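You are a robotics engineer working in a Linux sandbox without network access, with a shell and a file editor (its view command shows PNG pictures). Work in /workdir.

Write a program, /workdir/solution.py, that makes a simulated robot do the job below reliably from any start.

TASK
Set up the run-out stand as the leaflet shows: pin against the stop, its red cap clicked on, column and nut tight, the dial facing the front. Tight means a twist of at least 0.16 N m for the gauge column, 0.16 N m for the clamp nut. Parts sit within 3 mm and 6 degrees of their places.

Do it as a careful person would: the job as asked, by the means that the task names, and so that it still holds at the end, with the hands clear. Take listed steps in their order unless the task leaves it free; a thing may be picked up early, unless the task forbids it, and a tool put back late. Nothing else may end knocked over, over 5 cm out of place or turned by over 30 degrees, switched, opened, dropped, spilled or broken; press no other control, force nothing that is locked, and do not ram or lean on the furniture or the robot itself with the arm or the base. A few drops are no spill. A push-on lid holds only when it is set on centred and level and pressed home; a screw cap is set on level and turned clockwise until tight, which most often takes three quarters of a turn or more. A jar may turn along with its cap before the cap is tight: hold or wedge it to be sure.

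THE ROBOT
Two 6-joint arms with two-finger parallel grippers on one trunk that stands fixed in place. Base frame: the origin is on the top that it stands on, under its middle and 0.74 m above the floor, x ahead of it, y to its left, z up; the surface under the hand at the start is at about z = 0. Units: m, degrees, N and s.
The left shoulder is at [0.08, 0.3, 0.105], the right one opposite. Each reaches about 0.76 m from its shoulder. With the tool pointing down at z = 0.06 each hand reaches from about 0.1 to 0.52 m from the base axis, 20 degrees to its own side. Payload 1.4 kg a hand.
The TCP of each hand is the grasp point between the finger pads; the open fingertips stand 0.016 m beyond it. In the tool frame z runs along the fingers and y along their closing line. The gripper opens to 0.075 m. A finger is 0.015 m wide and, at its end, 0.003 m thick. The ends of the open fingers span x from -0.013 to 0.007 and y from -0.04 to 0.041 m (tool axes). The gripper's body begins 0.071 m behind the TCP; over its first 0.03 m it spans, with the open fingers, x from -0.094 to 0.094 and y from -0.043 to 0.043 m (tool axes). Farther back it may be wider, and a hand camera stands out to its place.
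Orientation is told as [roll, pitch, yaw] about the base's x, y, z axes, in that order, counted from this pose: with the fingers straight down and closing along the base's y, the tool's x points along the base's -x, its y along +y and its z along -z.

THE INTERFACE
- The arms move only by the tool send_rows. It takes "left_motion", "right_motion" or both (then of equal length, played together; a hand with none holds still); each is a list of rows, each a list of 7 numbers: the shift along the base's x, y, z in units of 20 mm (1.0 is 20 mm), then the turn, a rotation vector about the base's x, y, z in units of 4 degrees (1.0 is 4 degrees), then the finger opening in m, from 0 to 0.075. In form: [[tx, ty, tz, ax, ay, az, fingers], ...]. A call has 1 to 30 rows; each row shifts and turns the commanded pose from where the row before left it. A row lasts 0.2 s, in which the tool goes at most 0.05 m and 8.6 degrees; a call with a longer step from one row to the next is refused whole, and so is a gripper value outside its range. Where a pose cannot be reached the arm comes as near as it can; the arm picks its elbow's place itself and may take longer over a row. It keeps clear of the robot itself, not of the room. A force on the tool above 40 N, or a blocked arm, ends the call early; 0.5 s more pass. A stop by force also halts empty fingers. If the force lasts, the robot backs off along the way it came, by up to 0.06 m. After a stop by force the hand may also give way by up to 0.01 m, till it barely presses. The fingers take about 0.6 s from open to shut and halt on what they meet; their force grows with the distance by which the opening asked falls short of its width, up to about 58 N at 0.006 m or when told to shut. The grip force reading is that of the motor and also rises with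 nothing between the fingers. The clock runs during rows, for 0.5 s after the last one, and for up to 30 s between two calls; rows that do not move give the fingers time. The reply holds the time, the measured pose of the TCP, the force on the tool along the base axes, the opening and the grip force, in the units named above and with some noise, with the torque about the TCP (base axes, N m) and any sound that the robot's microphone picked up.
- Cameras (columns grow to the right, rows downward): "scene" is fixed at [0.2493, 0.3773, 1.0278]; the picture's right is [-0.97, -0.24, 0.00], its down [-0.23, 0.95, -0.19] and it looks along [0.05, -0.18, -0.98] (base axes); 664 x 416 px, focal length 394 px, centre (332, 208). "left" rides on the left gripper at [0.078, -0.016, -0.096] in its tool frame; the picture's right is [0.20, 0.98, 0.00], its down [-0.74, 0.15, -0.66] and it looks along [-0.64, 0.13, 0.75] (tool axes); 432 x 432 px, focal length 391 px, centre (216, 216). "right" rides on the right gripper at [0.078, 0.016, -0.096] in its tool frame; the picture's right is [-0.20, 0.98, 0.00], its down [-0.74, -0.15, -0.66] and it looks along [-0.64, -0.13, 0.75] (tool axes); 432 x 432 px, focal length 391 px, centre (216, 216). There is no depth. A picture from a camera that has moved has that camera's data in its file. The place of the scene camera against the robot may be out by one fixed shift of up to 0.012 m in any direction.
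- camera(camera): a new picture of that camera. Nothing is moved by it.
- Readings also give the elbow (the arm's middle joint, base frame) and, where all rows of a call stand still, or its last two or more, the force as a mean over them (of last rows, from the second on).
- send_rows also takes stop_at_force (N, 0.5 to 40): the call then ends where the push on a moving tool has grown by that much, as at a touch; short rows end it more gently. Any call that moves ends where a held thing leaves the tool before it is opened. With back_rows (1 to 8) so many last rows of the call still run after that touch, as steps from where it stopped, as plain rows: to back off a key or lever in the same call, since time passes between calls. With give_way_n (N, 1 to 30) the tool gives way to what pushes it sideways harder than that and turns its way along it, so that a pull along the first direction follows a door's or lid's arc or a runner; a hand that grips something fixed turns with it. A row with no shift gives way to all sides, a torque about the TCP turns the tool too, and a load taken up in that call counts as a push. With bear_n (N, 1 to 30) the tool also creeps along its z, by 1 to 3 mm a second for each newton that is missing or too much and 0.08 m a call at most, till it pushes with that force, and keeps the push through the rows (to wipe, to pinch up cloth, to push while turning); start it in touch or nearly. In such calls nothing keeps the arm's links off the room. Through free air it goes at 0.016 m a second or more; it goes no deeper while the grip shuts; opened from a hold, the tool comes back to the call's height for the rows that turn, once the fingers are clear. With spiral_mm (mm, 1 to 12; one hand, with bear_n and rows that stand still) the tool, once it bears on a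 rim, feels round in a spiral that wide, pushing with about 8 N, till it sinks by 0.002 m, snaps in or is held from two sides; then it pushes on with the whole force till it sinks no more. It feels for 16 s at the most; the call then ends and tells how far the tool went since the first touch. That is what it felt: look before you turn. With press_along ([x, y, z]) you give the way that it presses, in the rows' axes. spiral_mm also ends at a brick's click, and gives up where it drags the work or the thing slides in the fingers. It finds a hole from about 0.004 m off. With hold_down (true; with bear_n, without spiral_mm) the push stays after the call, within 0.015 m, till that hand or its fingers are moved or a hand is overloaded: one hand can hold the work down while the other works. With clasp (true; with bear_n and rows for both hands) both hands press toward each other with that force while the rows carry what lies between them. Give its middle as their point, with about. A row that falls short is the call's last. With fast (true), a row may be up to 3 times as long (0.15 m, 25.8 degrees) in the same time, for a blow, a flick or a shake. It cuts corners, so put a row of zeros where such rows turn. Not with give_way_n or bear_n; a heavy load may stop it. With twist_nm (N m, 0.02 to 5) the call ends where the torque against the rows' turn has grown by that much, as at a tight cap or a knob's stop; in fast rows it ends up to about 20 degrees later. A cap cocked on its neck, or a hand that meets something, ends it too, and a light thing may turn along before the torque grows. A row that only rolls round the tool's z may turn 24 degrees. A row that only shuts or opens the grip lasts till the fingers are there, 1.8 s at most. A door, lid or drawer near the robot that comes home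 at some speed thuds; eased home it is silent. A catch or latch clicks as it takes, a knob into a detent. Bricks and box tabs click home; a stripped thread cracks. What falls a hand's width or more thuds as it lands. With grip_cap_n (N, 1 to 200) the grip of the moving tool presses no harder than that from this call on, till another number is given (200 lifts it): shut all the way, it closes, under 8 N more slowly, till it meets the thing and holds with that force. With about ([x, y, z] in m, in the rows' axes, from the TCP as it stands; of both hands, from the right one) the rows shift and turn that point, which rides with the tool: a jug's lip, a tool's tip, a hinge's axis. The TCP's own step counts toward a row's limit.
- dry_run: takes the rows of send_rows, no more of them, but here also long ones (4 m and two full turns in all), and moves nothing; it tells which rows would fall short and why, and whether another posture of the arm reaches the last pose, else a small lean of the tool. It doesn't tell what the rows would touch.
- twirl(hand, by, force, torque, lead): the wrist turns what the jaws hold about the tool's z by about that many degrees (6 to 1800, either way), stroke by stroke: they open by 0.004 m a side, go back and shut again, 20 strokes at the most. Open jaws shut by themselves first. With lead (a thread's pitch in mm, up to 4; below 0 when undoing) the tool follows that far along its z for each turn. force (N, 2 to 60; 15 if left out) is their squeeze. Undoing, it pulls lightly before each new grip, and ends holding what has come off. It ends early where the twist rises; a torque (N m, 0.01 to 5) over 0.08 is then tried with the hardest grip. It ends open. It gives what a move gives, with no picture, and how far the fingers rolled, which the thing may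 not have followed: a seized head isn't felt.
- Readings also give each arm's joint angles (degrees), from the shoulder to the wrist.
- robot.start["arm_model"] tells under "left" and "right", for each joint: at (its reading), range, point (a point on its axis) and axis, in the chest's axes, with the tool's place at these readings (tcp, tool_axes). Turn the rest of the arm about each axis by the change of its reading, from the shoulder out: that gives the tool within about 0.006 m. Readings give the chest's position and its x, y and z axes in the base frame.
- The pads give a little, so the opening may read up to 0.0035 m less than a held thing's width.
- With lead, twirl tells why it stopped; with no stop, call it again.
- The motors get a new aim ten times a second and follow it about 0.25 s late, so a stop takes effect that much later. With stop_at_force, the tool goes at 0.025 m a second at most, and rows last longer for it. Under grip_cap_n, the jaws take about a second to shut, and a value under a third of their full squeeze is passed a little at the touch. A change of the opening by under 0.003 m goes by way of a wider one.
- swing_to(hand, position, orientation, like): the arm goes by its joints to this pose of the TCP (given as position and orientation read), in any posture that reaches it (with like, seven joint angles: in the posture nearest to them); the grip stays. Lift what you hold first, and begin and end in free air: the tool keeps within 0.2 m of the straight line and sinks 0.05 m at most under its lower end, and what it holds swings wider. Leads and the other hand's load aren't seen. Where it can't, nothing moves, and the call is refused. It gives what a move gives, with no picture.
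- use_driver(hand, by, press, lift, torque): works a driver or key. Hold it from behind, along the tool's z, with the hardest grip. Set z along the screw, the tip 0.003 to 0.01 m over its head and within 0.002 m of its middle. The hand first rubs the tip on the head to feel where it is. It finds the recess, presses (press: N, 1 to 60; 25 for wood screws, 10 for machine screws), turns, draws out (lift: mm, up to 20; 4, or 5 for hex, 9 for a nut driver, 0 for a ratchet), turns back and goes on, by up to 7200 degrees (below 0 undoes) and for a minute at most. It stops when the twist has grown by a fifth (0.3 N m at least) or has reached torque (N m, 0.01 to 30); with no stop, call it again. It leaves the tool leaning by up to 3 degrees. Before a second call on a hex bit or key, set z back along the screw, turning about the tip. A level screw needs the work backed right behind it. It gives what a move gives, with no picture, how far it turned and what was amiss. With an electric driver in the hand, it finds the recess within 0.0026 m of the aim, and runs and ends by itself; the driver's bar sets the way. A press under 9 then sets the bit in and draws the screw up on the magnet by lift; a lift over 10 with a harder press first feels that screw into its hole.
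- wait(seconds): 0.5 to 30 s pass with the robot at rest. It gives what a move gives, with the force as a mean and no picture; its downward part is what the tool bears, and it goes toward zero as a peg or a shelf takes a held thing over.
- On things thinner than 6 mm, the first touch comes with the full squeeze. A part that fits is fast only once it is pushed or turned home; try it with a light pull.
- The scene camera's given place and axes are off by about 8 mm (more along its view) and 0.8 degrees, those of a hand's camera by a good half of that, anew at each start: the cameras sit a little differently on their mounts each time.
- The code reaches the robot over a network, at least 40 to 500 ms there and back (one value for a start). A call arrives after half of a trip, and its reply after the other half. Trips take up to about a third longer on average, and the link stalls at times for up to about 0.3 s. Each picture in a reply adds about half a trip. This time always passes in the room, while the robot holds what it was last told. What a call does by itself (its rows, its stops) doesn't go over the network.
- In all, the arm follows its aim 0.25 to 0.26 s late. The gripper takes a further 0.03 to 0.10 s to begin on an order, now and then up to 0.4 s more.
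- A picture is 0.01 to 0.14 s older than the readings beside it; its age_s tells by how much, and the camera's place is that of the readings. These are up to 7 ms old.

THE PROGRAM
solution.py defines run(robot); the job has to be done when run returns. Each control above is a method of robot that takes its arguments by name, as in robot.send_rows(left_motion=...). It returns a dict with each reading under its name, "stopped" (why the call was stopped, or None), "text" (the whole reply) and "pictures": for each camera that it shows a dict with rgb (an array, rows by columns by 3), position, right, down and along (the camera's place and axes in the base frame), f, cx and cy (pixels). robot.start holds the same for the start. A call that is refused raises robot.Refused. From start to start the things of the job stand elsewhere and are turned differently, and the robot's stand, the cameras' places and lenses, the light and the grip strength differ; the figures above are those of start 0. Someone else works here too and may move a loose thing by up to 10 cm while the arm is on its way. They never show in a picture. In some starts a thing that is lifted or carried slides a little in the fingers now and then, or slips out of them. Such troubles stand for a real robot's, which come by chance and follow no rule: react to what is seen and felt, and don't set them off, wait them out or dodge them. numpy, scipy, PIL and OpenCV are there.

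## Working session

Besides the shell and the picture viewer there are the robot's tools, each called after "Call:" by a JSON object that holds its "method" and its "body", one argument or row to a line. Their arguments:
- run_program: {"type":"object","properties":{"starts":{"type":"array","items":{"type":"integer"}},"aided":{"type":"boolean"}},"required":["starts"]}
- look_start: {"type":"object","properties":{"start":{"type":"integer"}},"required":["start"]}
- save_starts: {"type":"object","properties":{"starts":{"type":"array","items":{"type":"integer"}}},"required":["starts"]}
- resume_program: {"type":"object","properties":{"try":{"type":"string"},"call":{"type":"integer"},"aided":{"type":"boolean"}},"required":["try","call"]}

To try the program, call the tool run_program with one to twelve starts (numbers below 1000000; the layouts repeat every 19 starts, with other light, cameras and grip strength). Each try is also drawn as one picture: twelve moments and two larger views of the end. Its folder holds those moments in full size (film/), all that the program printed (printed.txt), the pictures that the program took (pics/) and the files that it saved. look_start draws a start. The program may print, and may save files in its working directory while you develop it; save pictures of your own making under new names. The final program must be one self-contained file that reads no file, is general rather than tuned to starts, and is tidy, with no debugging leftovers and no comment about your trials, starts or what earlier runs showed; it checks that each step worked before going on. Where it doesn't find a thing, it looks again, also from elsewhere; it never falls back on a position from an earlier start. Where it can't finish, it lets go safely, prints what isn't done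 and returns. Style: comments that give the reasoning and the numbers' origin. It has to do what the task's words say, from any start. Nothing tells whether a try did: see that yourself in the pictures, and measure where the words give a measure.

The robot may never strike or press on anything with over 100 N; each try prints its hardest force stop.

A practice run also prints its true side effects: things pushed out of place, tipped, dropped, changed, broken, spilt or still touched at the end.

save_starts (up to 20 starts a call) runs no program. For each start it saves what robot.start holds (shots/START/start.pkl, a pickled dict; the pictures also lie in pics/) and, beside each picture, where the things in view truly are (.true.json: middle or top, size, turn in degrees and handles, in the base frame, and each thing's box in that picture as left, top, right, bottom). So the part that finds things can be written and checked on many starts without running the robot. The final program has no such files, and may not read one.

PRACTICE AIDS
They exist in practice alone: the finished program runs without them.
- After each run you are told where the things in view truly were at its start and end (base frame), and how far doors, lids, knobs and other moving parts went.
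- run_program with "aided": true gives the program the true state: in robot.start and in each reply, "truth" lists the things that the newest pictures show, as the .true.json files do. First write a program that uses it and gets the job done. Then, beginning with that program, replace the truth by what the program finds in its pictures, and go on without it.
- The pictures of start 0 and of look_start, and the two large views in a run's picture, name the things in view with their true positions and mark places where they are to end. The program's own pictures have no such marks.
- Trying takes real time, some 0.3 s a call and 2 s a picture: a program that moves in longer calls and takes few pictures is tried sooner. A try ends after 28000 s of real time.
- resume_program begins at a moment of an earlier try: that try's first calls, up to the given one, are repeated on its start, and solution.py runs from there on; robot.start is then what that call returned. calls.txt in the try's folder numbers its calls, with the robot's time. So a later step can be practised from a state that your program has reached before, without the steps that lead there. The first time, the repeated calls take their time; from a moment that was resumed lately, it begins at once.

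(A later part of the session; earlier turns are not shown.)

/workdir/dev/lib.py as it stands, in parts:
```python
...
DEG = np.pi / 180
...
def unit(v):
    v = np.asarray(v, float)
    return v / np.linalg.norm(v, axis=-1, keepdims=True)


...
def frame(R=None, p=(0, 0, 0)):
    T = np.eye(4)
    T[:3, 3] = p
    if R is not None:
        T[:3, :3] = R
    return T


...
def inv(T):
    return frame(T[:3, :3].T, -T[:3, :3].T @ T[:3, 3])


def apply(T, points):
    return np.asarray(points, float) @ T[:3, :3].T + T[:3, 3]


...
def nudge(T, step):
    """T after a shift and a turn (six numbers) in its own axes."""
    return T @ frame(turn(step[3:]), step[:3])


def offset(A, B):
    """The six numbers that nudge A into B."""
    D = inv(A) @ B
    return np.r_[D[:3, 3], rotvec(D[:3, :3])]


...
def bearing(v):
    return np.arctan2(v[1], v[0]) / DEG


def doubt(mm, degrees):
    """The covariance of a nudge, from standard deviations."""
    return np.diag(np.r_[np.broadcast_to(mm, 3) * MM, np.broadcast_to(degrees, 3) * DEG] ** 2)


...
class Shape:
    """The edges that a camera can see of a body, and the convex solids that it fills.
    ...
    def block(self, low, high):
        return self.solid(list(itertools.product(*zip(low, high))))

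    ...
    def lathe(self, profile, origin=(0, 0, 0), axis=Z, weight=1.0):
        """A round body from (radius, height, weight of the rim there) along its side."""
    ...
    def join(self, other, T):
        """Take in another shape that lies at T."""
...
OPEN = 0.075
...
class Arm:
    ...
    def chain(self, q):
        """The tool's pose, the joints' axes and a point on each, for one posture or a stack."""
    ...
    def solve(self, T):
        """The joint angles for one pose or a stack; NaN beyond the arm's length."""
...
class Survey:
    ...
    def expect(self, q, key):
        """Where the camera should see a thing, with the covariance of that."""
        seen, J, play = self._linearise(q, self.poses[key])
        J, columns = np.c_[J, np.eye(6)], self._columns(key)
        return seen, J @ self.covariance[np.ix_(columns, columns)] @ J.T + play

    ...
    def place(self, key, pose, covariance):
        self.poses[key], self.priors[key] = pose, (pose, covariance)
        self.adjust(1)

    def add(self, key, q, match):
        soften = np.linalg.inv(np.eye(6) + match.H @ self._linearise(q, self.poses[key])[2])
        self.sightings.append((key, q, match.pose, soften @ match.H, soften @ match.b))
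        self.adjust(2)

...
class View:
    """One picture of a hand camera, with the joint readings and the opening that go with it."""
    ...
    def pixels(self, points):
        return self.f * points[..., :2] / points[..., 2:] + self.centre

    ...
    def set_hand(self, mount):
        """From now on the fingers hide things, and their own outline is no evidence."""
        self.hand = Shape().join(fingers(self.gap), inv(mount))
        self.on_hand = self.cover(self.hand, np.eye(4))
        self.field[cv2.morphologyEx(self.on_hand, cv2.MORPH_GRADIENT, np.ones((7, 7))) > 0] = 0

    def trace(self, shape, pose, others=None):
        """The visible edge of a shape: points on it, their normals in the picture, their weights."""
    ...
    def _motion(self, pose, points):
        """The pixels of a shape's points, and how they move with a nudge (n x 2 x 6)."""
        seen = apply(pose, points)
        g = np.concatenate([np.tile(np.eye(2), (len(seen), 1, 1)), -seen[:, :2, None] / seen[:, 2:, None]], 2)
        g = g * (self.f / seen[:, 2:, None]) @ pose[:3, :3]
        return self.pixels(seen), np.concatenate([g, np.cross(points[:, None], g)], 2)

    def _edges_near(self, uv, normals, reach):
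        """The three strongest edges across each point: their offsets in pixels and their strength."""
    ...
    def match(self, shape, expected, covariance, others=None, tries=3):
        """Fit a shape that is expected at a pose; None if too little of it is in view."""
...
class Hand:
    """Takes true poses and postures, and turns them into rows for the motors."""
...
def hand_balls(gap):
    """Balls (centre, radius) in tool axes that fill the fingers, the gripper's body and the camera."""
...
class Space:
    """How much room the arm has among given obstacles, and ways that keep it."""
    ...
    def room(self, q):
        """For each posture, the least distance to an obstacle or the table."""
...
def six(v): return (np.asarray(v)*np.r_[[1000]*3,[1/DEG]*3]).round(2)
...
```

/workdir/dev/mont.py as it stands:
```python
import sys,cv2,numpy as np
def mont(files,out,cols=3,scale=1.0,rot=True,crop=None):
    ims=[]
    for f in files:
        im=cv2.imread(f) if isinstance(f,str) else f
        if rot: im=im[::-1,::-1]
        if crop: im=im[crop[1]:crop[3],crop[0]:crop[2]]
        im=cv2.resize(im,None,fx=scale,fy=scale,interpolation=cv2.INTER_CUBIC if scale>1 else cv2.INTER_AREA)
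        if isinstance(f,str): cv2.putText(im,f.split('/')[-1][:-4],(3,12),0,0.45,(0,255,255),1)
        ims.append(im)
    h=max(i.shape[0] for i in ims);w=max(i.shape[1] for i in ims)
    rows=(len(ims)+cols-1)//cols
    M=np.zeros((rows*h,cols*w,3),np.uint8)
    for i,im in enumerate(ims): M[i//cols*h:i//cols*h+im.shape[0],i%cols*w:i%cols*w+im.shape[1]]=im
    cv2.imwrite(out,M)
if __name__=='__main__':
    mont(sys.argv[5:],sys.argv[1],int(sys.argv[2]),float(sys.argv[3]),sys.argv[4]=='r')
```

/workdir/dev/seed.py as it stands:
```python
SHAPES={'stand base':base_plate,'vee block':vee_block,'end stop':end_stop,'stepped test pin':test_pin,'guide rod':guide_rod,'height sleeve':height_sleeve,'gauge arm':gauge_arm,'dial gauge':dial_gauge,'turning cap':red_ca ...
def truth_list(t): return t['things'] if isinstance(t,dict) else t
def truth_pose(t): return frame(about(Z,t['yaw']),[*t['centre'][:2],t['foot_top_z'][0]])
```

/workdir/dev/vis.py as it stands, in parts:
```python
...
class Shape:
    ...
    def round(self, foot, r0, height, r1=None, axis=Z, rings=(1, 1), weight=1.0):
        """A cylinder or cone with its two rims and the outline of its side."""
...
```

View /workdir/tmp/a.png

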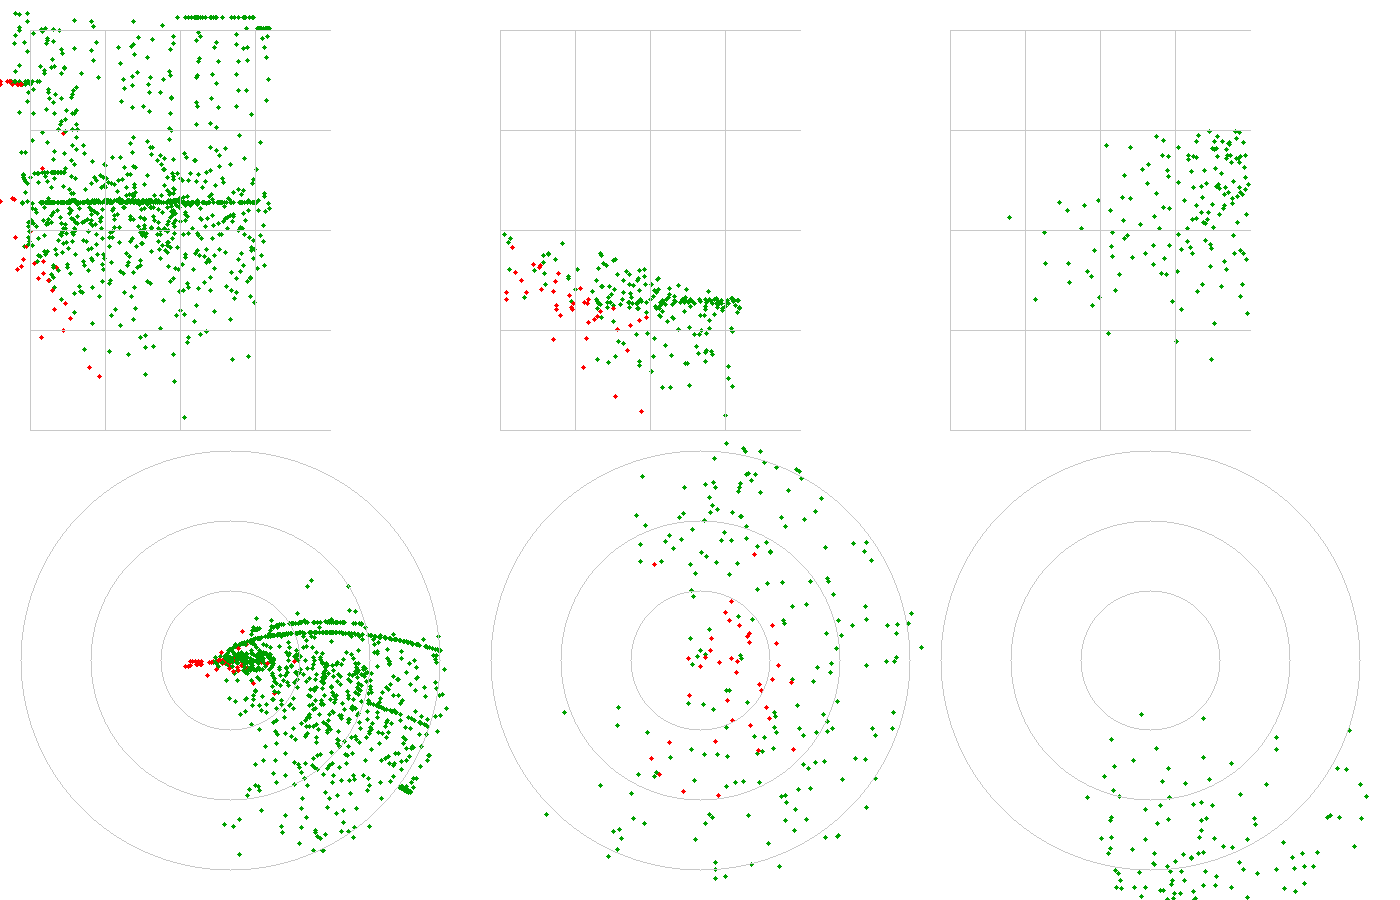

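```bash
cd /workdir/dev; cat > t9.py <<'E'
from lib import *
import pickle,re
class R: pass
r=R();r.start=pickle.load(open('/workdir/shots/4/start.pkl','rb'));h=Hand(r,'right');h.survey.errors*=0
Q,L=pickle.load(open('/workdir/tmp/keepout.pkl','rb'))
print(h.arm.shoulder,h.arm.links,h.arm.limits/DEG)
obs=Shape().lathe([(55,0,0),(55,60,0),(25,120,0),(25,900,0)])
obs.join(Shape().block((-45,-105,0),(45,105,25)).lathe([(65,0,0),(65,140,0)]),frame(p=h.arm.foot))
rm=Space(h,obs,OPEN).room(Q)
T,_,J=h.arm.chain(Q);B=hand_balls(OPEN);C=B[:, :3] @ T[:, :3, :3].transpose(0, 2, 1) + T[:, None, :3, 3]
a,b=J[:,1],J[:,2];u=unit(b-a);s=np.clip(((C-a[:,None])*u[:,None]).sum(2),0,0.26);d=(np.linalg.norm(C-a[:,None]-s[...,None]*u[:,None],axis=2)-B[:,3]).min(1)
for i in np.where((L>0)&(rm>-0.005))[0]: print(L[i],round(rm[i],3),round(d[i],3),(Q[i]/DEG).round(),T[i,:3,3].round(2))
print(np.sort(d[L==0])[:30].round(3),np.sort(rm[L==0])[::10][:30].round(3))
D=pickle.load(open('/workdir/runs/011_start14/data.pkl','rb'))
for n,p,q,g in D['views'][-12:]: print(n,(q/DEG).round(),h.arm.chain(q)[0][:3,3].round(3),Space(h,obs,OPEN).room(q[None]))
E
python3 t9.py
```

```text
[0.02 0.1 ] [0.26 0.25 0.07] [[-148.01  172.99]
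 [ -88.    118.  ]
 [ -11.77  161.23]
 [ -74.23  101.77]
 [ -88.     88.  ]
 [-118.    118.  ]]
0.01 -0.002 0.038 [-60. -42. 124.  82. -17. -35.] [ 0.14 -0.4   0.1 ]
0.241 0.04 0.192 [135.   0.  80.  70.   0.   0.] [-0.19 -0.05  0.18]
0.167 0.04 0.192 [123.   0.  80.  70.   0.   0.] [-0.13 -0.01  0.18]
0.167 0.04 0.192 [123.   0.  80.  70.   0.   0.] [-0.13 -0.01  0.18]
0.266 0.04 0.192 [140.   0.  80.  70.   0.   0.] [-0.21 -0.07  0.18]
0.02 0.011 0.067 [-118.  -12.  123.   83.  -17.  -70.] [ 0.01 -0.42  0.04]
0.189 0.04 0.192 [127.   0.  80.  70.   0.   0.] [-0.15 -0.02  0.18]
0.211 0.04 0.192 [131.   0.  80.  70.   0.   0.] [-0.17 -0.03  0.18]
0.218 0.04 0.192 [132.   0.  80.  70.   0.   0.] [-0.17 -0.04  0.18]
0.22 0.04 0.192 [132.   0.  80.  70.   0.   0.] [-0.17 -0.04  0.18]
0.039 -0.004 0.234 [ 89.  47.  48.  72. -12. -26.] [0.05 0.18 0.02]
0.252 0.04 0.192 [137.   0.  80.  70.   0.   0.] [-0.2  -0.06  0.18]
0.252 0.04 0.192 [137.   0.  80.  70.   0.   0.] [-0.2  -0.06  0.18]
0.139 0.015 0.192 [118.   0.  80.  70.   0.   0.] [-0.1   0.01  0.18]
0.119 -0.001 0.192 [114.   0.  80.  70.   0.   0.] [-0.08  0.02  0.18]
0.181 0.04 0.192 [125.   0.  80.  70.   0.   0.] [-0.14 -0.01  0.18]
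0.173 0.04 0.192 [124.   0.  80.  70.   0.   0.] [-0.13 -0.01  0.18]
0.216 0.04 0.192 [131.   0.  80.  70.   0.   0.] [-0.17 -0.04  0.18]
0.231 0.04 0.192 [134.   0.  80.  70.   0.   0.] [-0.18 -0.05  0.18]
0.154 0.028 0.192 [120.   0.  80.  70.   0.   0.] [-0.12  0.    0.18]
0.175 0.04 0.192 [124.   0.  80.  70.   0.   0.] [-0.14 -0.01  0.18]
0.133 0.009 0.192 [117.   0.  80.  70.   0.   0.] [-0.1   0.01  0.18]
0.228 0.04 0.192 [133.   0.  80.  70.   0.   0.] [-0.18 -0.04  0.18]
0.183 0.04 0.192 [126.   0.  80.  70.   0.   0.] [-0.14 -0.02  0.18]
0.181 0.04 0.192 [125.   0.  80.  70.   0.   0.] [-0.14 -0.01  0.18]
0.224 0.04 0.192 [133.   0.  80.  70.   0.   0.] [-0.18 -0.04  0.18]
0.116 -0.003 0.192 [114.   0.  80.  70.   0.   0.] [-0.08  0.02  0.18]
0.179 0.04 0.192 [125.   0.  80.  70.   0.   0.] [-0.14 -0.01  0.18]
0.021 0.002 0.03 [  8. -26. 122.  78.  -1. -12.] [ 0.2  -0.29  0.07]
0.187 0.04 0.192 [126.   0.  80.  70.   0.   0.] [-0.15 -0.02  0.18]
0.15 0.026 0.192 [120.   0.  80.  70.   0.   0.] [-0.12  0.    0.18]
0.007 -0.003 0.041 [-96. -27. 125.  78.   0. -27.] [ 0.03 -0.43  0.06]
0.122 0.002 0.192 [115.   0.  80.  70.   0.   0.] [-0.09  0.02  0.18]
0.129 0.007 0.192 [116.   0.  80.  70.   0.   0.] [-0.09  0.01  0.18]
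0.134 0.01 0.192 [117.   0.  80.  70.   0.   0.] [-0.1   0.01  0.18]
0.199 0.04 0.192 [128.   0.  80.  70.   0.   0.] [-0.16 -0.03  0.18]
0.117 -0.001 0.192 [114.   0.  80.  70.   0.   0.] [-0.08  0.02  0.18]
0.032 0.009 0.019 [ 14. -52. 125.  85.  15. -10.] [ 0.17 -0.32  0.11]
0.031 -0.001 0.013 [ 76. -57. 126.  84.  -5.  -2.] [ 0.07 -0.19  0.11]
0.266 0.04 0.192 [140.   0.  80.  70.   0.   0.] [-0.21 -0.07  0.18]
0.269 0.04 0.192 [140.   0.  80.  70.   0.   0.] [-0.21 -0.08  0.18]
0.163 0.037 0.192 [122.   0.  80.  70.   0.   0.] [-0.13 -0.    0.18]
0.148 0.023 0.192 [119.   0.  80.  70.   0.   0.] [-0.11  0.01  0.18]
0.185 0.04 0.192 [126.   0.  80.  70.   0.   0.] [-0.15 -0.02  0.18]
0.207 0.04 0.192 [130.   0.  80.  70.   0.   0.] [-0.16 -0.03  0.18]
0.019 -0.002 0.137 [ 89.  21.  87.  89.  13. -28.] [ 0.12 -0.05  0.07]
0.009 -0.002 0.085 [ 79. -13. 127.  71.   7.  64.] [ 0.07 -0.15  0.02]
0.004 -0.004 0.047 [-67. -36. 127.  88. -30. -74.] [ 0.15 -0.38  0.07]
0.134 0.011 0.192 [117.   0.  80.  70.   0.   0.] [-0.1   0.01  0.18]
0.122 0.002 0.192 [115.   0.  80.  70.   0.   0.] [-0.09  0.02  0.18]
0.139 0.016 0.192 [118.   0.  80.  70.   0.   0.] [-0.1   0.01  0.18]
0.179 0.04 0.192 [125.   0.  80.  70.   0.   0.] [-0.14 -0.01  0.18]
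0.017 -0.002 0.292 [89. 17. 92. 28.  7. 15.] [0.08 0.17 0.07]
0.156 0.03 0.192 [121.   0.  80.  70.   0.   0.] [-0.12  0.    0.18]
0.024 0.002 0.076 [ 64. -21. 140.  64. -35.  54.] [-0.   -0.15  0.04]
0.159 0.034 0.192 [122.   0.  80.  70.   0.   0.] [-0.12 -0.    0.18]
0.229 0.04 0.192 [134.   0.  80.  70.   0.   0.] [-0.18 -0.05  0.18]
0.006 -0.001 0.071 [ 39. -22. 133.  73. -33. -77.] [ 0.13 -0.17  0.03]
0.216 0.04 0.192 [131.   0.  80.  70.   0.   0.] [-0.17 -0.04  0.18]
0.033 -0.005 0.02 [ 79.  -6. 123.  82.  10.  -3.] [ 0.11 -0.21  0.04]
0.218 0.04 0.192 [132.   0.  80.  70.   0.   0.] [-0.17 -0.04  0.18]
0.26 0.04 0.192 [139.   0.  80.  70.   0.   0.] [-0.2  -0.07  0.18]
0.203 0.04 0.192 [129.   0.  80.  70.   0.   0.] [-0.16 -0.03  0.18]
0.115 -0.003 0.192 [114.   0.  80.  70.   0.   0.] [-0.08  0.02  0.18]
0.226 0.04 0.192 [133.   0.  80.  70.   0.   0.] [-0.18 -0.04  0.18]
0.237 0.04 0.192 [135.   0.  80.  70.   0.   0.] [-0.19 -0.05  0.18]
0.252 0.04 0.192 [137.   0.  80.  70.   0.   0.] [-0.2  -0.06  0.18]
0.173 0.04 0.192 [124.   0.  80.  70.   0.   0.] [-0.14 -0.01  0.18]
0.195 0.04 0.192 [128.   0.  80.  70.   0.   0.] [-0.16 -0.02  0.18]
0.22 0.04 0.192 [132.   0.  80.  70.   0.   0.] [-0.17 -0.04  0.18]
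0.156 0.03 0.192 [121.   0.  80.  70.   0.   0.] [-0.12  0.    0.18]
0.015 0.001 0.028 [-50. -34. 124.  91. -12. -32.] [ 0.12 -0.36  0.08]
0.126 0.004 0.192 [116.   0.  80.  70.   0.   0.] [-0.09  0.02  0.18]
0.116 -0.003 0.192 [114.   0.  80.  70.   0.   0.] [-0.08  0.02  0.18]
0.139 0.016 0.192 [118.   0.  80.  70.   0.   0.] [-0.1   0.01  0.18]
0.224 0.04 0.192 [133.   0.  80.  70.   0.   0.] [-0.18 -0.04  0.18]
0.209 0.04 0.192 [130.   0.  80.  70.   0.   0.] [-0.17 -0.03  0.18]
0.008 0.002 0.046 [-54. -38. 129.  82. -23. -77.] [ 0.16 -0.39  0.07]
0.244 0.04 0.192 [136.   0.  80.  70.   0.   0.] [-0.19 -0.06  0.18]
0.129 0.007 0.192 [116.   0.  80.  70.   0.   0.] [-0.09  0.01  0.18]
0.183 0.04 0.192 [126.   0.  80.  70.   0.   0.] [-0.14 -0.02  0.18]
0.242 0.04 0.192 [136.   0.  80.  70.   0.   0.] [-0.19 -0.05  0.18]
0.154 0.028 0.192 [120.   0.  80.  70.   0.   0.] [-0.12  0.    0.18]
0.222 0.04 0.192 [132.   0.  80.  70.   0.   0.] [-0.18 -0.04  0.18]
0.138 0.014 0.192 [118.   0.  80.  70.   0.   0.] [-0.1   0.01  0.18]
0.009 0.002 0.042 [-15. -54. 124.  69.  -7.  -5.] [ 0.23 -0.33  0.14]
0.243 0.04 0.192 [136.   0.  80.  70.   0.   0.] [-0.19 -0.06  0.18]
0.209 0.04 0.192 [130.   0.  80.  70.   0.   0.] [-0.17 -0.03  0.18]
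0.224 0.04 0.192 [133.   0.  80.  70.   0.   0.] [-0.18 -0.04  0.18]
0.15 0.026 0.192 [120.   0.  80.  70.   0.   0.] [-0.12  0.    0.18]
0.252 0.04 0.192 [137.   0.  80.  70.   0.   0.] [-0.2  -0.06  0.18]
0.025 -0.005 0.026 [ 49. -51. 125.  72.   4.  -8.] [ 0.17 -0.2   0.12]
0.16 0.035 0.192 [122.   0.  80.  70.   0.   0.] [-0.12 -0.    0.18]
0.139 0.016 0.192 [118.   0.  80.  70.   0.   0.] [-0.11  0.01  0.18]
0.007 0.021 0.031 [ 77. -53. 119.  88. -23. -13.] [ 0.03 -0.19  0.14]
0.011 0.024 0.206 [ 74.  55.  33.  85. -24.  51.] [0.1  0.2  0.05]
0.199 0.04 0.192 [128.   0.  80.  70.   0.   0.] [-0.16 -0.03  0.18]
0.222 0.04 0.192 [132.   0.  80.  70.   0.   0.] [-0.18 -0.04  0.18]
0.015 0.012 0.06 [-135.  -20.  128.   79.  -16.   48.] [ 0.03 -0.44  0.06]
0.121 0.001 0.192 [115.   0.  80.  70.   0.   0.] [-0.09  0.02  0.18]
0.116 -0.003 0.192 [114.   0.  80.  70.   0.   0.] [-0.08  0.02  0.18]
0.218 0.04 0.192 [132.   0.  80.  70.   0.   0.] [-0.17 -0.04  0.18]
0.233 0.04 0.192 [134.   0.  80.  70.   0.   0.] [-0.18 -0.05  0.18]
0.129 0.006 0.192 [116.   0.  80.  70.   0.   0.] [-0.09  0.01  0.18]
0.256 0.04 0.192 [138.   0.  80.  70.   0.   0.] [-0.2  -0.06  0.18]
0.008 0.002 0.037 [ 72. -35. 121.  79. -17. -23.] [ 0.07 -0.15  0.1 ]
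0.199 0.04 0.192 [128.   0.  80.  70.   0.   0.] [-0.16 -0.03  0.18]
0.203 0.04 0.192 [129.   0.  80.  70.   0.   0.] [-0.16 -0.03  0.18]
0.02 0.021 0.022 [-78. -29. 120.  92.  -9. -12.] [ 0.09 -0.39  0.09]
0.24 0.04 0.192 [135.   0.  80.  70.   0.   0.] [-0.19 -0.05  0.18]
0.154 0.029 0.192 [121.   0.  80.  70.   0.   0.] [-0.12  0.    0.18]
0.205 0.04 0.192 [129.   0.  80.  70.   0.   0.] [-0.16 -0.03  0.18]
0.197 0.04 0.192 [128.   0.  80.  70.   0.   0.] [-0.16 -0.02  0.18]
0.169 0.04 0.192 [123.   0.  80.  70.   0.   0.] [-0.13 -0.01  0.18]
0.133 0.009 0.192 [117.   0.  80.  70.   0.   0.] [-0.1   0.01  0.18]
0.175 0.04 0.192 [124.   0.  80.  70.   0.   0.] [-0.14 -0.01  0.18]
0.173 0.04 0.192 [124.   0.  80.  70.   0.   0.] [-0.14 -0.01  0.18]
0.248 0.04 0.192 [137.   0.  80.  70.   0.   0.] [-0.19 -0.06  0.18]
0.171 0.04 0.192 [124.   0.  80.  70.   0.   0.] [-0.13 -0.01  0.18]
0.195 0.04 0.192 [128.   0.  80.  70.   0.   0.] [-0.15 -0.02  0.18]
0.173 0.04 0.192 [124.   0.  80.  70.   0.   0.] [-0.14 -0.01  0.18]
0.124 0.003 0.192 [115.   0.  80.  70.   0.   0.] [-0.09  0.02  0.18]
0.15 0.025 0.192 [120.   0.  80.  70.   0.   0.] [-0.11  0.    0.18]
0.26 0.04 0.192 [139.   0.  80.  70.   0.   0.] [-0.2  -0.07  0.18]
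0.169 0.04 0.192 [123.   0.  80.  70.   0.   0.] [-0.13 -0.01  0.18]
0.25 0.04 0.192 [137.   0.  80.  70.   0.   0.] [-0.2  -0.06  0.18]
0.117 -0.001 0.192 [114.   0.  80.  70.   0.   0.] [-0.08  0.02  0.18]
0.014 -0.002 0.043 [-117.  -39.  133.   51.  -16.  -12.] [ 0.   -0.5   0.07]
0.119 -0.0 0.192 [114.   0.  80.  70.   0.   0.] [-0.08  0.02  0.18]
0.197 0.04 0.192 [128.   0.  80.  70.   0.   0.] [-0.16 -0.02  0.18]
0.207 0.04 0.192 [130.   0.  80.  70.   0.   0.] [-0.16 -0.03  0.18]
0.246 0.04 0.192 [136.   0.  80.  70.   0.   0.] [-0.19 -0.06  0.18]
[0.01 0.02 0.02 0.03 0.03 0.03 0.03 0.03 0.04 0.04 0.04 0.04 0.04 0.04 0.04 0.04 0.04 0.04 0.04 0.04 0.04 0.04 0.05 0.05 0.05 0.05 0.05 0.05 0.05 0.05] [-0.04 -0.03 -0.03 -0.03 -0.03 -0.02 -0.02 -0.02 -0.02 -0.02 -0.02 -0.01 -0.01 -0.01 -0.01 -0.01 -0.01 -0.01 -0.01 -0.01 -0.   -0.   -0.   -0.   -0.    0.    0.    0.    0.    0.  ]
guide rod [ 69.  -7. 101.  54.   9.  66.] [0.17 0.04 0.13] [0.02]
gauge holder [ 51.  14.  74.  86. -27.  28.] [0.19 0.01 0.15] [0.04]
gauge holder [ 49. -18. 115.  53. -29.  -6.] [ 0.17 -0.05  0.11] [0.04]
gauge holder [  46.   21.   69.   93.  -31. -101.] [ 0.28 -0.01  0.11] [0.04]
gauge holder [ 59.  -4.  95.  69. -18.  50.] [0.15 0.01 0.15] [0.04]
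dial gauge [76. 32. 38. 97. -1. 17.] [0.15 0.1  0.17] [0.04]
dial gauge [ 75.  33.  31. 101.  -1.  17.] [0.15 0.1  0.19] [0.04]
dial gauge [ 75.  33.  32. 101.  -1.  17.] [0.15 0.1  0.19] [0.04]
dial gauge [ 75.  31.  33. 101.  -0.  28.] [0.14 0.1  0.2 ] [0.04]
end stop [95. 34. 53. 86. 28. 21.] [0.09 0.11 0.1 ] [-0.03]
end stop [89. 47. 27. 97. 24. 36.] [0.11 0.15 0.12] [-0.]
end stop [93. 26. 66. 70. 28. 21.] [0.1  0.12 0.1 ] [-0.02]
```

```bash
cd /workdir/dev; cat > fitparts.py <<'E'
from lib import *
from mont import mont
import pickle,inspect,sys,copy
exec(open('/workdir/dev/seed.py').read())
class R: pass
def load(run,st):
    D=pickle.load(open(f'/workdir/runs/{run}/data.pkl','rb'));r=R();r.start=pickle.load(open(f'/workdir/shots/{st}/start.pkl','rb'))
    return D,r
import types
sys.modules['<run_path>']=sys.modules['lib']
SETS=[]
for run,st in (('011_start4',4),('011_start9',9),('011_start14',14)):
    D,r=load(run,st);h=Hand(r,D['side']);vars(h.survey).update(D['survey']);SETS.append((D,h))
def views(D,h,name):
    out=[]
    for n,p,q,g in D['views']:
        if n==name: v=View(p,q,g);v.set_hand(h.survey.mount);out.append(v)
    return out
def defaults(f): return {k:p.default for k,p in inspect.signature(f).parameters.items()}
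def geo_ba(build,g,keys,items,reaches=(4,3,3,2,2,2,1.5,1.5),gsig=2.0):
    g=dict(g);g0=dict(g);eps=1e-4;K=len(keys)
    for reach in reaches:
        s=build(**g);sp=[build(**{**g,k:g[k]+eps}) for k in keys]
        A=np.eye(K)/gsig**2;bb=np.array([g0[k]-g[k] for k in keys])/gsig**2;back=[];tot=[]
        for it in items:
            v,pose=it['v'],it['pose']
            P,n,w=v.trace(s,pose)
            if len(P)<10: continue
            uv,mo=v._motion(pose,P);cols=[]
            for s2 in sp:
                u2=v.pixels(apply(pose,v.trace(s2,pose)[0]))
                if len(u2)!=len(uv):
                    j=np.linalg.norm(uv[:,None]-u2[None],axis=2).argmin(1);u2=u2[j]
                cols.append(np.clip(((u2-uv)*n).sum(1)/eps,-8,8))
            Jg=np.array(cols).T
            where,strength=v._edges_near(uv,n,np.ceil(reach))
            like=strength*np.exp(-0.5*(where/(0.45*reach))**2);share=like/(like.sum(1,keepdims=True)+0.1)
            wt=share.sum(1)*w;miss=(share*where).sum(1)/(share.sum(1)+1e-9)
            J=np.einsum('ni,nij->nj',n,mo);pr=it['prior']
            H=(J.T*wt)@J+pr;b=J.T@(wt*miss)+pr@offset(pose,it['pose0'])
            Bm=(J.T*wt)@Jg;Hi=np.linalg.inv(H)
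            A+=(Jg.T*wt)@Jg-Bm.T@Hi@Bm;bb+=Jg.T@(wt*miss)-Bm.T@Hi@b;back.append((it,Hi,b,Bm))
            it['score']=((strength*np.exp(-0.5*(where/1.2)**2)).max(1)*w).sum()/w.sum();tot.append(it['score'])
        d=np.linalg.solve(A,bb)
        for k,x in zip(keys,d): g[k]+=x
        for it,Hi,b,Bm in back: it['pose']=nudge(it['pose'],Hi@(b-Bm@d))
    print(build.__name__,len(tot),round(float(np.mean(tot)),3),{k:round(float(g[k]),1) for k in keys})
    return g
def crop(v,s,pose,size=300,plain=False):
    P=v.pixels(apply(pose,np.concatenate(s.corners)));c=(P.min(0)+P.max(0))/2;r=(P.max(0)-P.min(0)).max()*0.58;k=size/(2*r)
    M=np.array([[-k,0,size/2+k*c[0]],[0,-k,size/2+k*c[1]]])
    im=cv2.warpAffine(cv2.convertScaleAbs(v.rgb[:,:,::-1].copy(),alpha=1.3),M,(size,size),flags=cv2.INTER_CUBIC)
    if not plain:
        for u in v.pixels(apply(pose,v.trace(s,pose)[0]))@M[:,:2].T+M[:,2]: cv2.circle(im,tuple((u*4).round().astype(int).tolist()),3,(0,255,255),-1,cv2.LINE_AA,2)
    return im
def fit(name,keys=None,rounds=2,sets=(0,1,2),**over):
    f=SHAPES[name];g={**defaults(f),**over};keys=[k for k in g] if keys is None else keys.split()
    VS=[views(D,h,name) for D,h in SETS]
    for _ in range(rounds):
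        s=f(**g);items=[]
        for k,((D,h),vs) in enumerate(zip(SETS,VS)):
            if not vs or k not in sets: continue
            sv=copy.deepcopy(h.survey);loose=name in('stepped test pin','guide rod','dial gauge')
            if name=='stand base': key='b'
            else: key='x';sv.place(key,D['seeds'][name],doubt([2,2,0.5],[1.5,1.5,2] if loose else [.2,.2,2]))
            good=[]
            for v in vs:
                e,c=sv.expect(v.q,key);m=v.match(s,e,c)
                if m and m.score>0.3:
                    if key=='x': sv.add(key,v.q,m)
                    good.append((v,m))
            for v,m in good:
                e,c=sv.expect(v.q,key);items.append(dict(v=v,pose=m.pose,pose0=e,prior=np.linalg.inv(c)*10))
            if key=='x' and _==rounds-1: print('  ',six(offset(D['seeds'][name],sv.poses[key])),[round(float(m.score),2) for v,m in good])
        if keys: g=geo_ba(f,g,keys,items)
    s=f(**g)
    return g,s,items
if __name__=='__main__':
    ims=[]
    for name in sys.argv[1:]:
        g,s,items=fit(name)
        ims+=[crop(it['v'],s,it['pose'],340,p) for it in (items[1],items[0]) for p in (True,False)]
    mont(ims,'/workdir/tmp/a.png',4,1,False)
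E
python3 fitparts.py 'vee block' 'end stop' 'gauge column' 'clamp nut'
```

```text
vee_block 8 0.524 {'a': 13.0, 'b': 21.9, 'h': 40.2, 'mouth': 12.2, 'root': 28.5}
   [ 2.95 -4.31  0.15 -0.21 -0.04  2.25] [0.45, 0.36, 0.33]
   [ 3.52  4.94  0.22 -0.23  0.18  0.07] [0.37]
   [-3.92 -5.65  0.08 -0.02  0.06 -0.51] [0.66, 0.71, 0.66, 0.74]
vee_block 8 0.544 {'a': 13.0, 'b': 21.8, 'h': 40.0, 'mouth': 12.2, 'root': 28.3}
end_stop 4 0.532 {'a': 7.9, 'h': 61.7}
   [ 2.67  1.92  0.02 -0.14  0.06  0.8 ] [0.63, 0.41]
   [-3.27  6.89 -0.03 -0.02 -0.01 -0.17] [0.82]
   [0. 0. 0. 0. 0. 0.] []
end_stop 3 0.607 {'a': 7.9, 'h': 61.5}
gauge_column 12 0.698 {'foot': 13.8, 'knurl': 15.4, 'r': 8.1, 'shoulder': 82.0, 'stud': 3.8, 'h': 89.2}
   [-1.34 -5.94 -0.36  0.16 -0.34  0.02] [0.72, 0.77, 0.75, 0.69]
   [-4.22  5.81 -0.67  0.12 -0.35 -0.1 ] [0.77, 0.69, 0.76, 0.71]
   [ 0.24 -6.43 -0.51  0.21  0.11 -0.04] [0.55, 0.64, 0.67, 0.75]
gauge_column 12 0.703 {'foot': 13.7, 'knurl': 15.3, 'r': 8.1, 'shoulder': 81.9, 'stud': 3.8, 'h': 88.6}
clamp_nut 10 0.752 {'hub': 7.5, 'low': 10.3, 'r': 15.9, 'h': 21.2, 'bore': 4.5}
   [ 1.71 -6.91 -0.51  0.21  0.07 -0.03] [0.89, 0.78, 0.81, 0.81]
   [-4.79  4.63 -0.4  -0.05 -0.23 -0.  ] [0.84, 0.77, 0.83, 0.76]
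   [-1.8  -6.72 -0.12 -0.14  0.03 -0.07] [0.3, 0.8, 0.87]
clamp_nut 11 0.767 {'hub': 8.2, 'low': 9.9, 'r': 15.8, 'h': 20.8, 'bore': 4.5}
```

View /workdir/tmp/a.png

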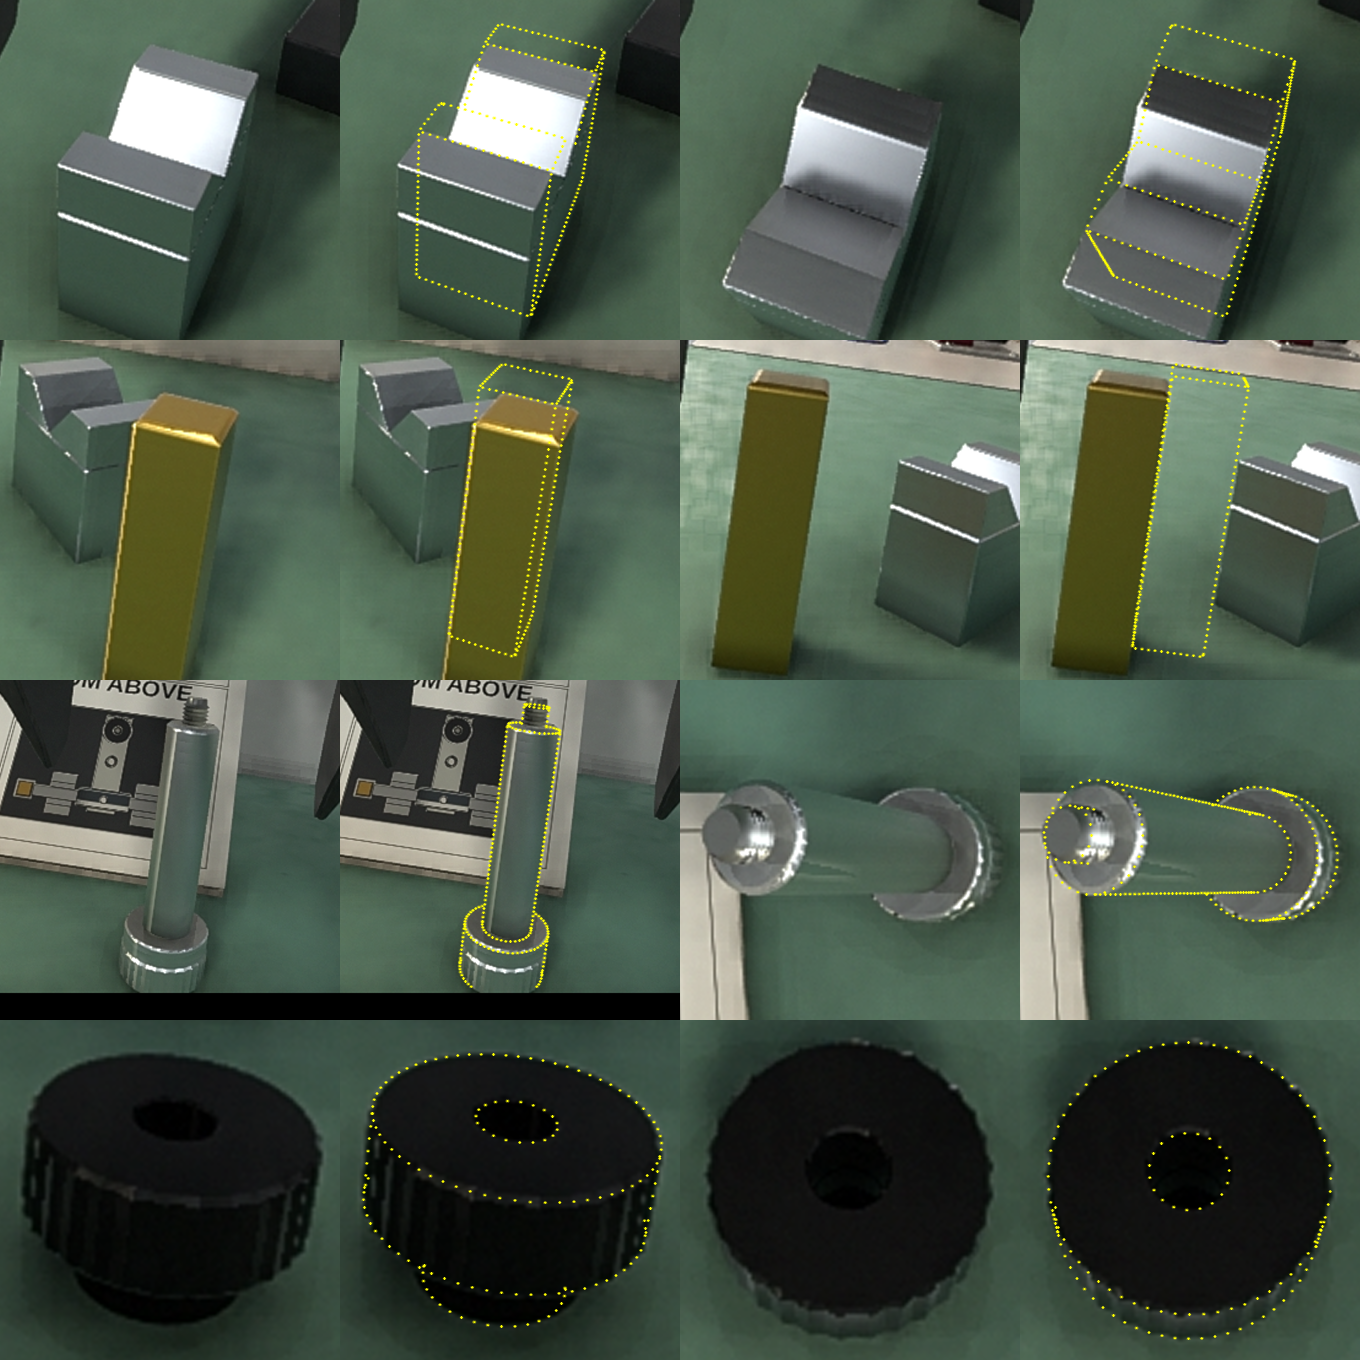

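```bash
cd /workdir/dev; sed -i 's/doubt(\[2,2,0.5\],\[1.5,1.5,2\] if loose else \[.2,.2,2\])/doubt([9,9,0.5],[1.5,1.5,2] if loose else [.2,.2,2])/' fitparts.py; python3 - <<'E'
import re
s=open('fitparts.py').read()
s=s.replace("""print('  ',six(offset(D['seeds'][name],sv.poses[key])),""","""print('  ',polar(h,D['seeds'][name],sv.poses[key]),six(offset(D['seeds'][name],sv.poses[key]))[2:],""")
s=s.replace("def fit(name","""def polar(h,A,B):
    a,b=A[:3,3]-h.arm.foot,B[:3,3]-h.arm.foot
    return 'az %4.0f r %.2f daz %5.2f dr %4.1f'%(bearing(a),np.linalg.norm(a[:2]),bearing(b)-bearing(a),1000*(np.linalg.norm(b[:2])-np.linalg.norm(a[:2])))
def fit(name""")
open('fitparts.py','w').write(s)
E
python3 fitparts.py 'vee block' 'end stop' 'height sleeve' 'turning cap' 'gauge arm' | cut -c1-170
```

```text
vee_block 12 0.721 {'a': 13.0, 'b': 22.1, 'h': 39.8, 'mouth': 12.0, 'root': 28.0}
   az    7 r 0.22 daz  1.53 dr -12.0 [-0.33  0.11 -0.02  1.33] [0.8, 0.79, 0.78, 0.71]
   az   21 r 0.35 daz -1.42 dr 10.8 [-0.28 -0.06  0.39 -0.68] [0.71, 0.7, 0.8, 0.64]
   az   49 r 0.30 daz  0.81 dr -6.8 [ 0.12 -0.11  0.07 -0.45] [0.65, 0.72, 0.67, 0.75]
vee_block 12 0.721 {'a': 13.0, 'b': 22.1, 'h': 39.8, 'mouth': 12.0, 'root': 28.0}
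end_stop 8 0.845 {'a': 8.0, 'h': 61.6}
   az   31 r 0.32 daz  2.21 dr -9.6 [-0.47 -0.18  0.05  0.48] [0.89, 0.92, 0.85, 0.79]
   az   35 r 0.44 daz -1.56 dr 10.6 [-0.45 -0.65  0.36 -0.8 ] [0.84, 0.85, 0.79, 0.91]
   az   98 r 0.20 daz  0.00 dr  0.0 [0. 0. 0. 0.] []
end_stop 8 0.846 {'a': 8.0, 'h': 61.4}
height_sleeve 12 0.854 {'r': 12.0, 'h': 50.8, 'bore': 8.4, 'sunk': 0.4}
   az  -62 r 0.39 daz -0.55 dr -5.7 [ 0.15 -0.3  -0.17 -0.08] [0.88, 0.85, 0.85, 0.88]
   az  -67 r 0.37 daz  0.64 dr  3.9 [ 0.   -0.33 -0.44 -0.03] [0.85, 0.86, 0.87, 0.88]
   az  -11 r 0.53 daz -0.63 dr -7.0 [-0.08 -0.23 -0.03 -0.03] [0.86, 0.85, 0.88, 0.85]
height_sleeve 12 0.856 {'r': 12.0, 'h': 50.7, 'bore': 8.4, 'sunk': 0.4}
red_cap 11 0.82 {'r': 18.1, 'shoulder': 13.2, 'flat': 15.3, 'h': 16.6}
   az  -78 r 0.33 daz -1.06 dr -2.9 [ 0.31 -0.1  -0.11  0.02] [0.82, 0.87, 0.84, 0.86]
   az  -68 r 0.30 daz  1.14 dr  3.1 [ 0.04 -0.14 -0.17 -0.  ] [0.72, 0.86, 0.81]
   az  -15 r 0.36 daz -0.85 dr -8.2 [-0.39 -0.07 -0.17  0.03] [0.82, 0.86, 0.82, 0.84]
red_cap 11 0.826 {'r': 18.0, 'shoulder': 13.1, 'flat': 15.3, 'h': 16.6}
gauge_arm 11 0.846 {'a': 15.0, 'b': 54.4, 'h': 15.7, 'y0': 38.6, 'r0': 8.3, 'y1': 2.2, 'r1': 5.3, 'y2': -40.2, 'r2': 4.2, 'sunk': 1.0}
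   az  -80 r 0.21 daz -2.13 dr -2.5 [ 0.39  0.33 -0.21  0.67] [0.89, 0.86, 0.85, 0.82]
   az  -78 r 0.14 daz  3.41 dr  1.5 [ 0.47  0.53 -0.12 -0.72] [0.84, 0.8, 0.83, 0.89]
   az  -25 r 0.32 daz -1.29 dr -8.2 [-0.03 -0.   -0.21 -0.37] [0.89, 0.88, 0.85]
gauge_arm 11 0.85 {'a': 15.0, 'b': 54.4, 'h': 15.8, 'y0': 38.5, 'r0': 8.3, 'y1': 2.1, 'r1': 5.3, 'y2': -40.4, 'r2': 4.2, 'sunk': 1.0}
```

View /workdir/tmp/a.png

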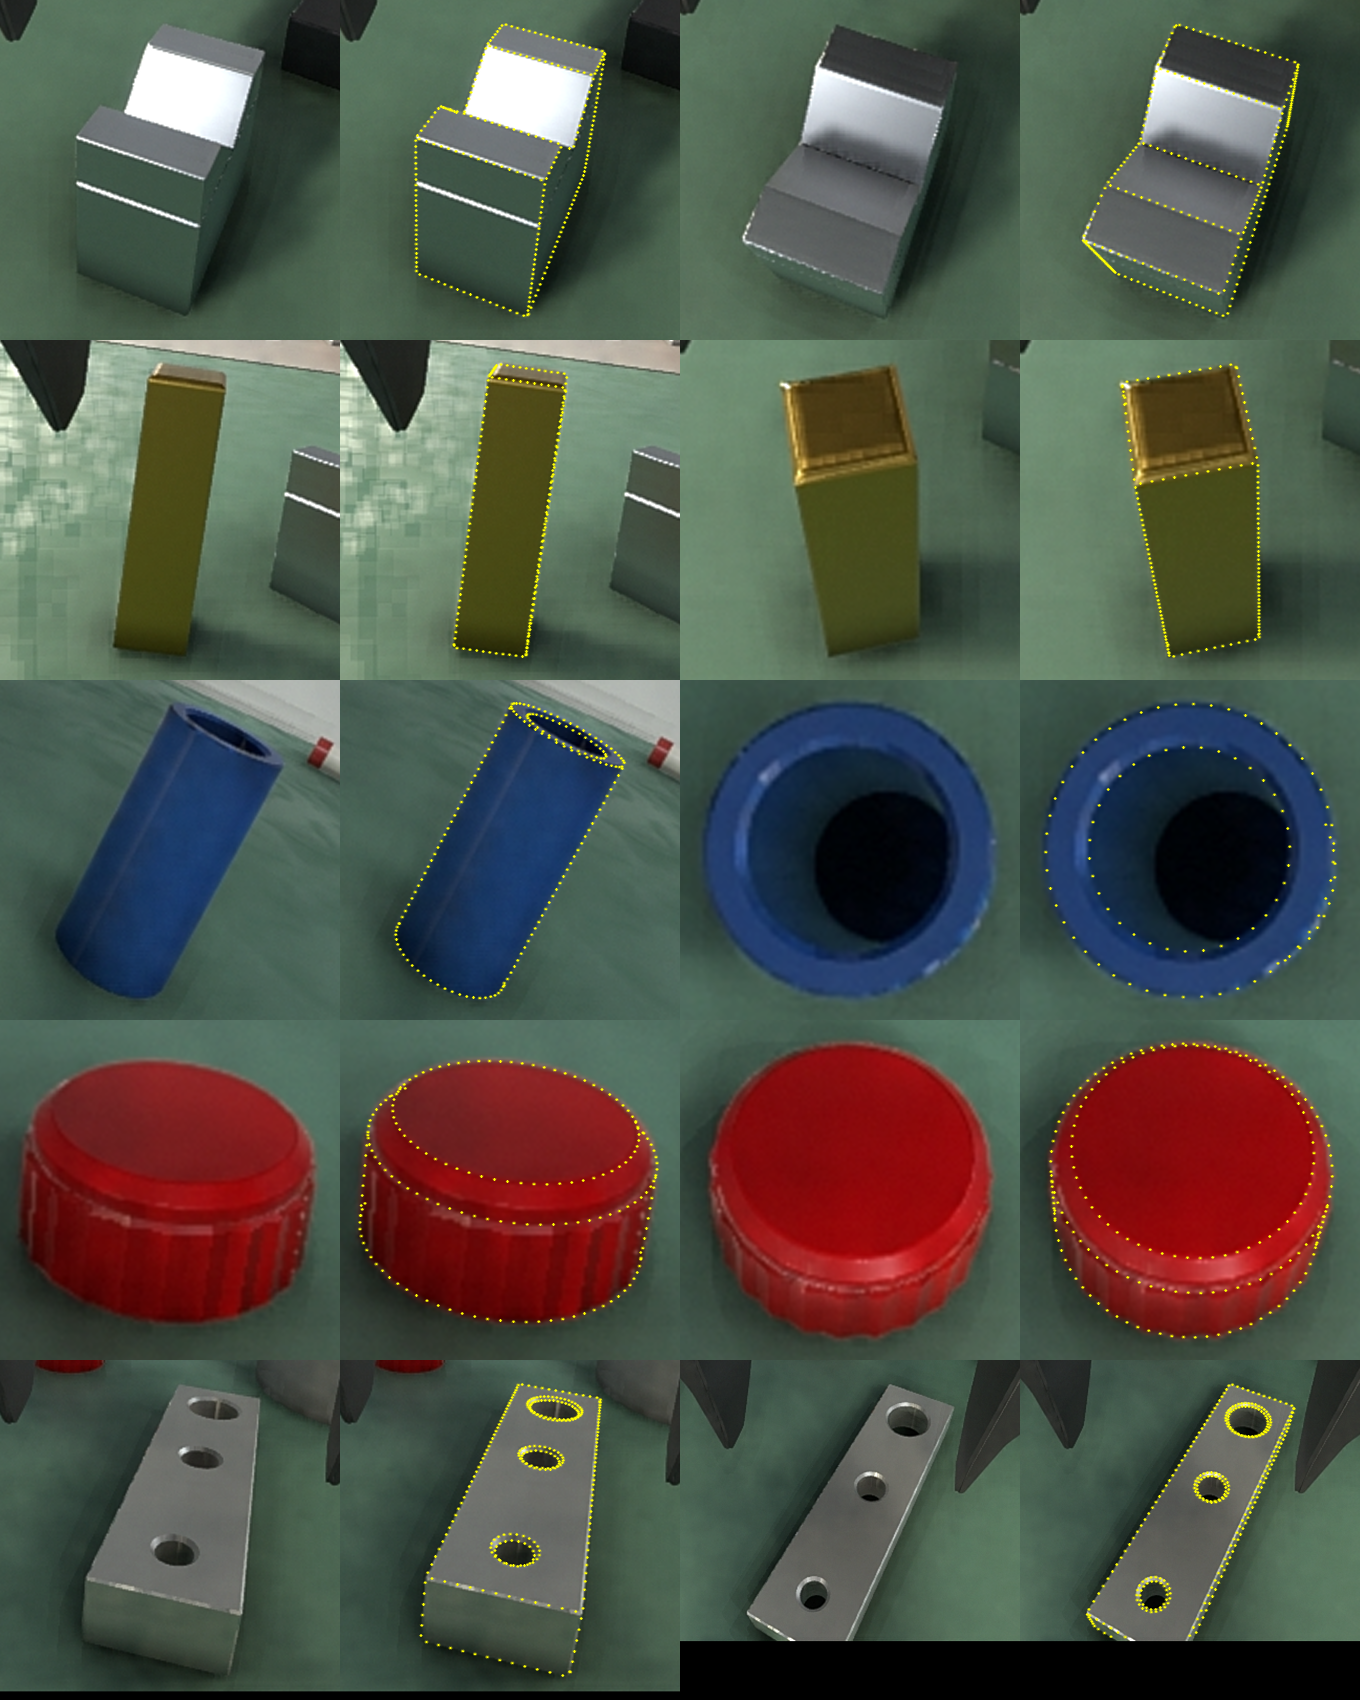

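```bash
cd /workdir/dev; python3 fitparts.py 'stand base' 'stepped test pin' 'guide rod' 'dial gauge' 'gauge holder' | cut -c1-220 | awk 'NR%5!=1'
```

```text
base_plate 36 0.828 {'top': 22.3, 'thick': 19.5, 'front': -33.6, 'socket': -85.3, 'half': 8.5, 'vee': 45.2, 'dowel': 13.0, 'dowel_top': 6.8, 'rod': 8.7, 'rod_r': 5.2, 'stud': 44.4, 'stud_top': 5.7, 'W': 103.8, 'D': 65.7}
test_pin 12 0.705 {'r': 6.0, 'step': 137.7, 'thin': 4.0, 'h': 149.6}
   az   -2 r 0.43 daz  1.27 dr -10.2 [-0.38  0.02  0.18 -0.  ] [0.7, 0.73, 0.7, 0.84]
   az   -5 r 0.43 daz -0.48 dr  9.4 [-0.4  -0.45 -0.1   0.  ] [0.61, 0.71, 0.76, 0.71]
test_pin 12 0.703 {'r': 5.9, 'step': 137.7, 'thin': 4.0, 'h': 149.4}
guide_rod 12 0.537 {'r': 5.0, 'h': 93.6}
   az    3 r 0.46 daz  1.08 dr -11.3 [-0.26 -0.17  0.07  0.01] [0.51, 0.56, 0.68, 0.52]
   az    0 r 0.47 daz -0.83 dr 11.7 [-0.2   0.01  0.6  -0.01] [0.53, 0.72, 0.57, 0.52]
guide_rod 12 0.537 {'r': 5.0, 'h': 93.4}
dial_gauge 12 0.65 {'mid': 73.4, 'r': 27.9, 'front': -9.9, 'back': 9.6, 'face': 25.1, 'stem': 4.5, 'tip': 20.0, 'knob': 3.9, 'h': 109.7}
   az    9 r 0.51 daz  0.98 dr -11.3 [-0.21 -0.29  0.08  1.18] [0.81, 0.52, 0.74, 0.63]
   az    6 r 0.52 daz -1.11 dr 11.6 [-0.26 -0.24  0.51 -1.94] [0.7, 0.55, 0.75, 0.64]
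dial_gauge 12 0.679 {'mid': 73.0, 'r': 27.8, 'front': -10.1, 'back': 9.2, 'face': 25.4, 'stem': 4.4, 'tip': 20.0, 'knob': 4.0, 'h': 109.5}
gauge_holder 8 0.75 {'a': 88.3, 'b': 26.9, 'h': 46.0}
   az    4 r 0.47 daz  0.97 dr -10.9 [-0.37 -0.11  0.13  1.01] [0.75, 0.75, 0.69, 0.77]
   az   70 r 0.38 daz  0.69 dr -3.0 [ 0.53 -0.39  0.47 -0.84] [0.79, 0.8, 0.74, 0.76]
```

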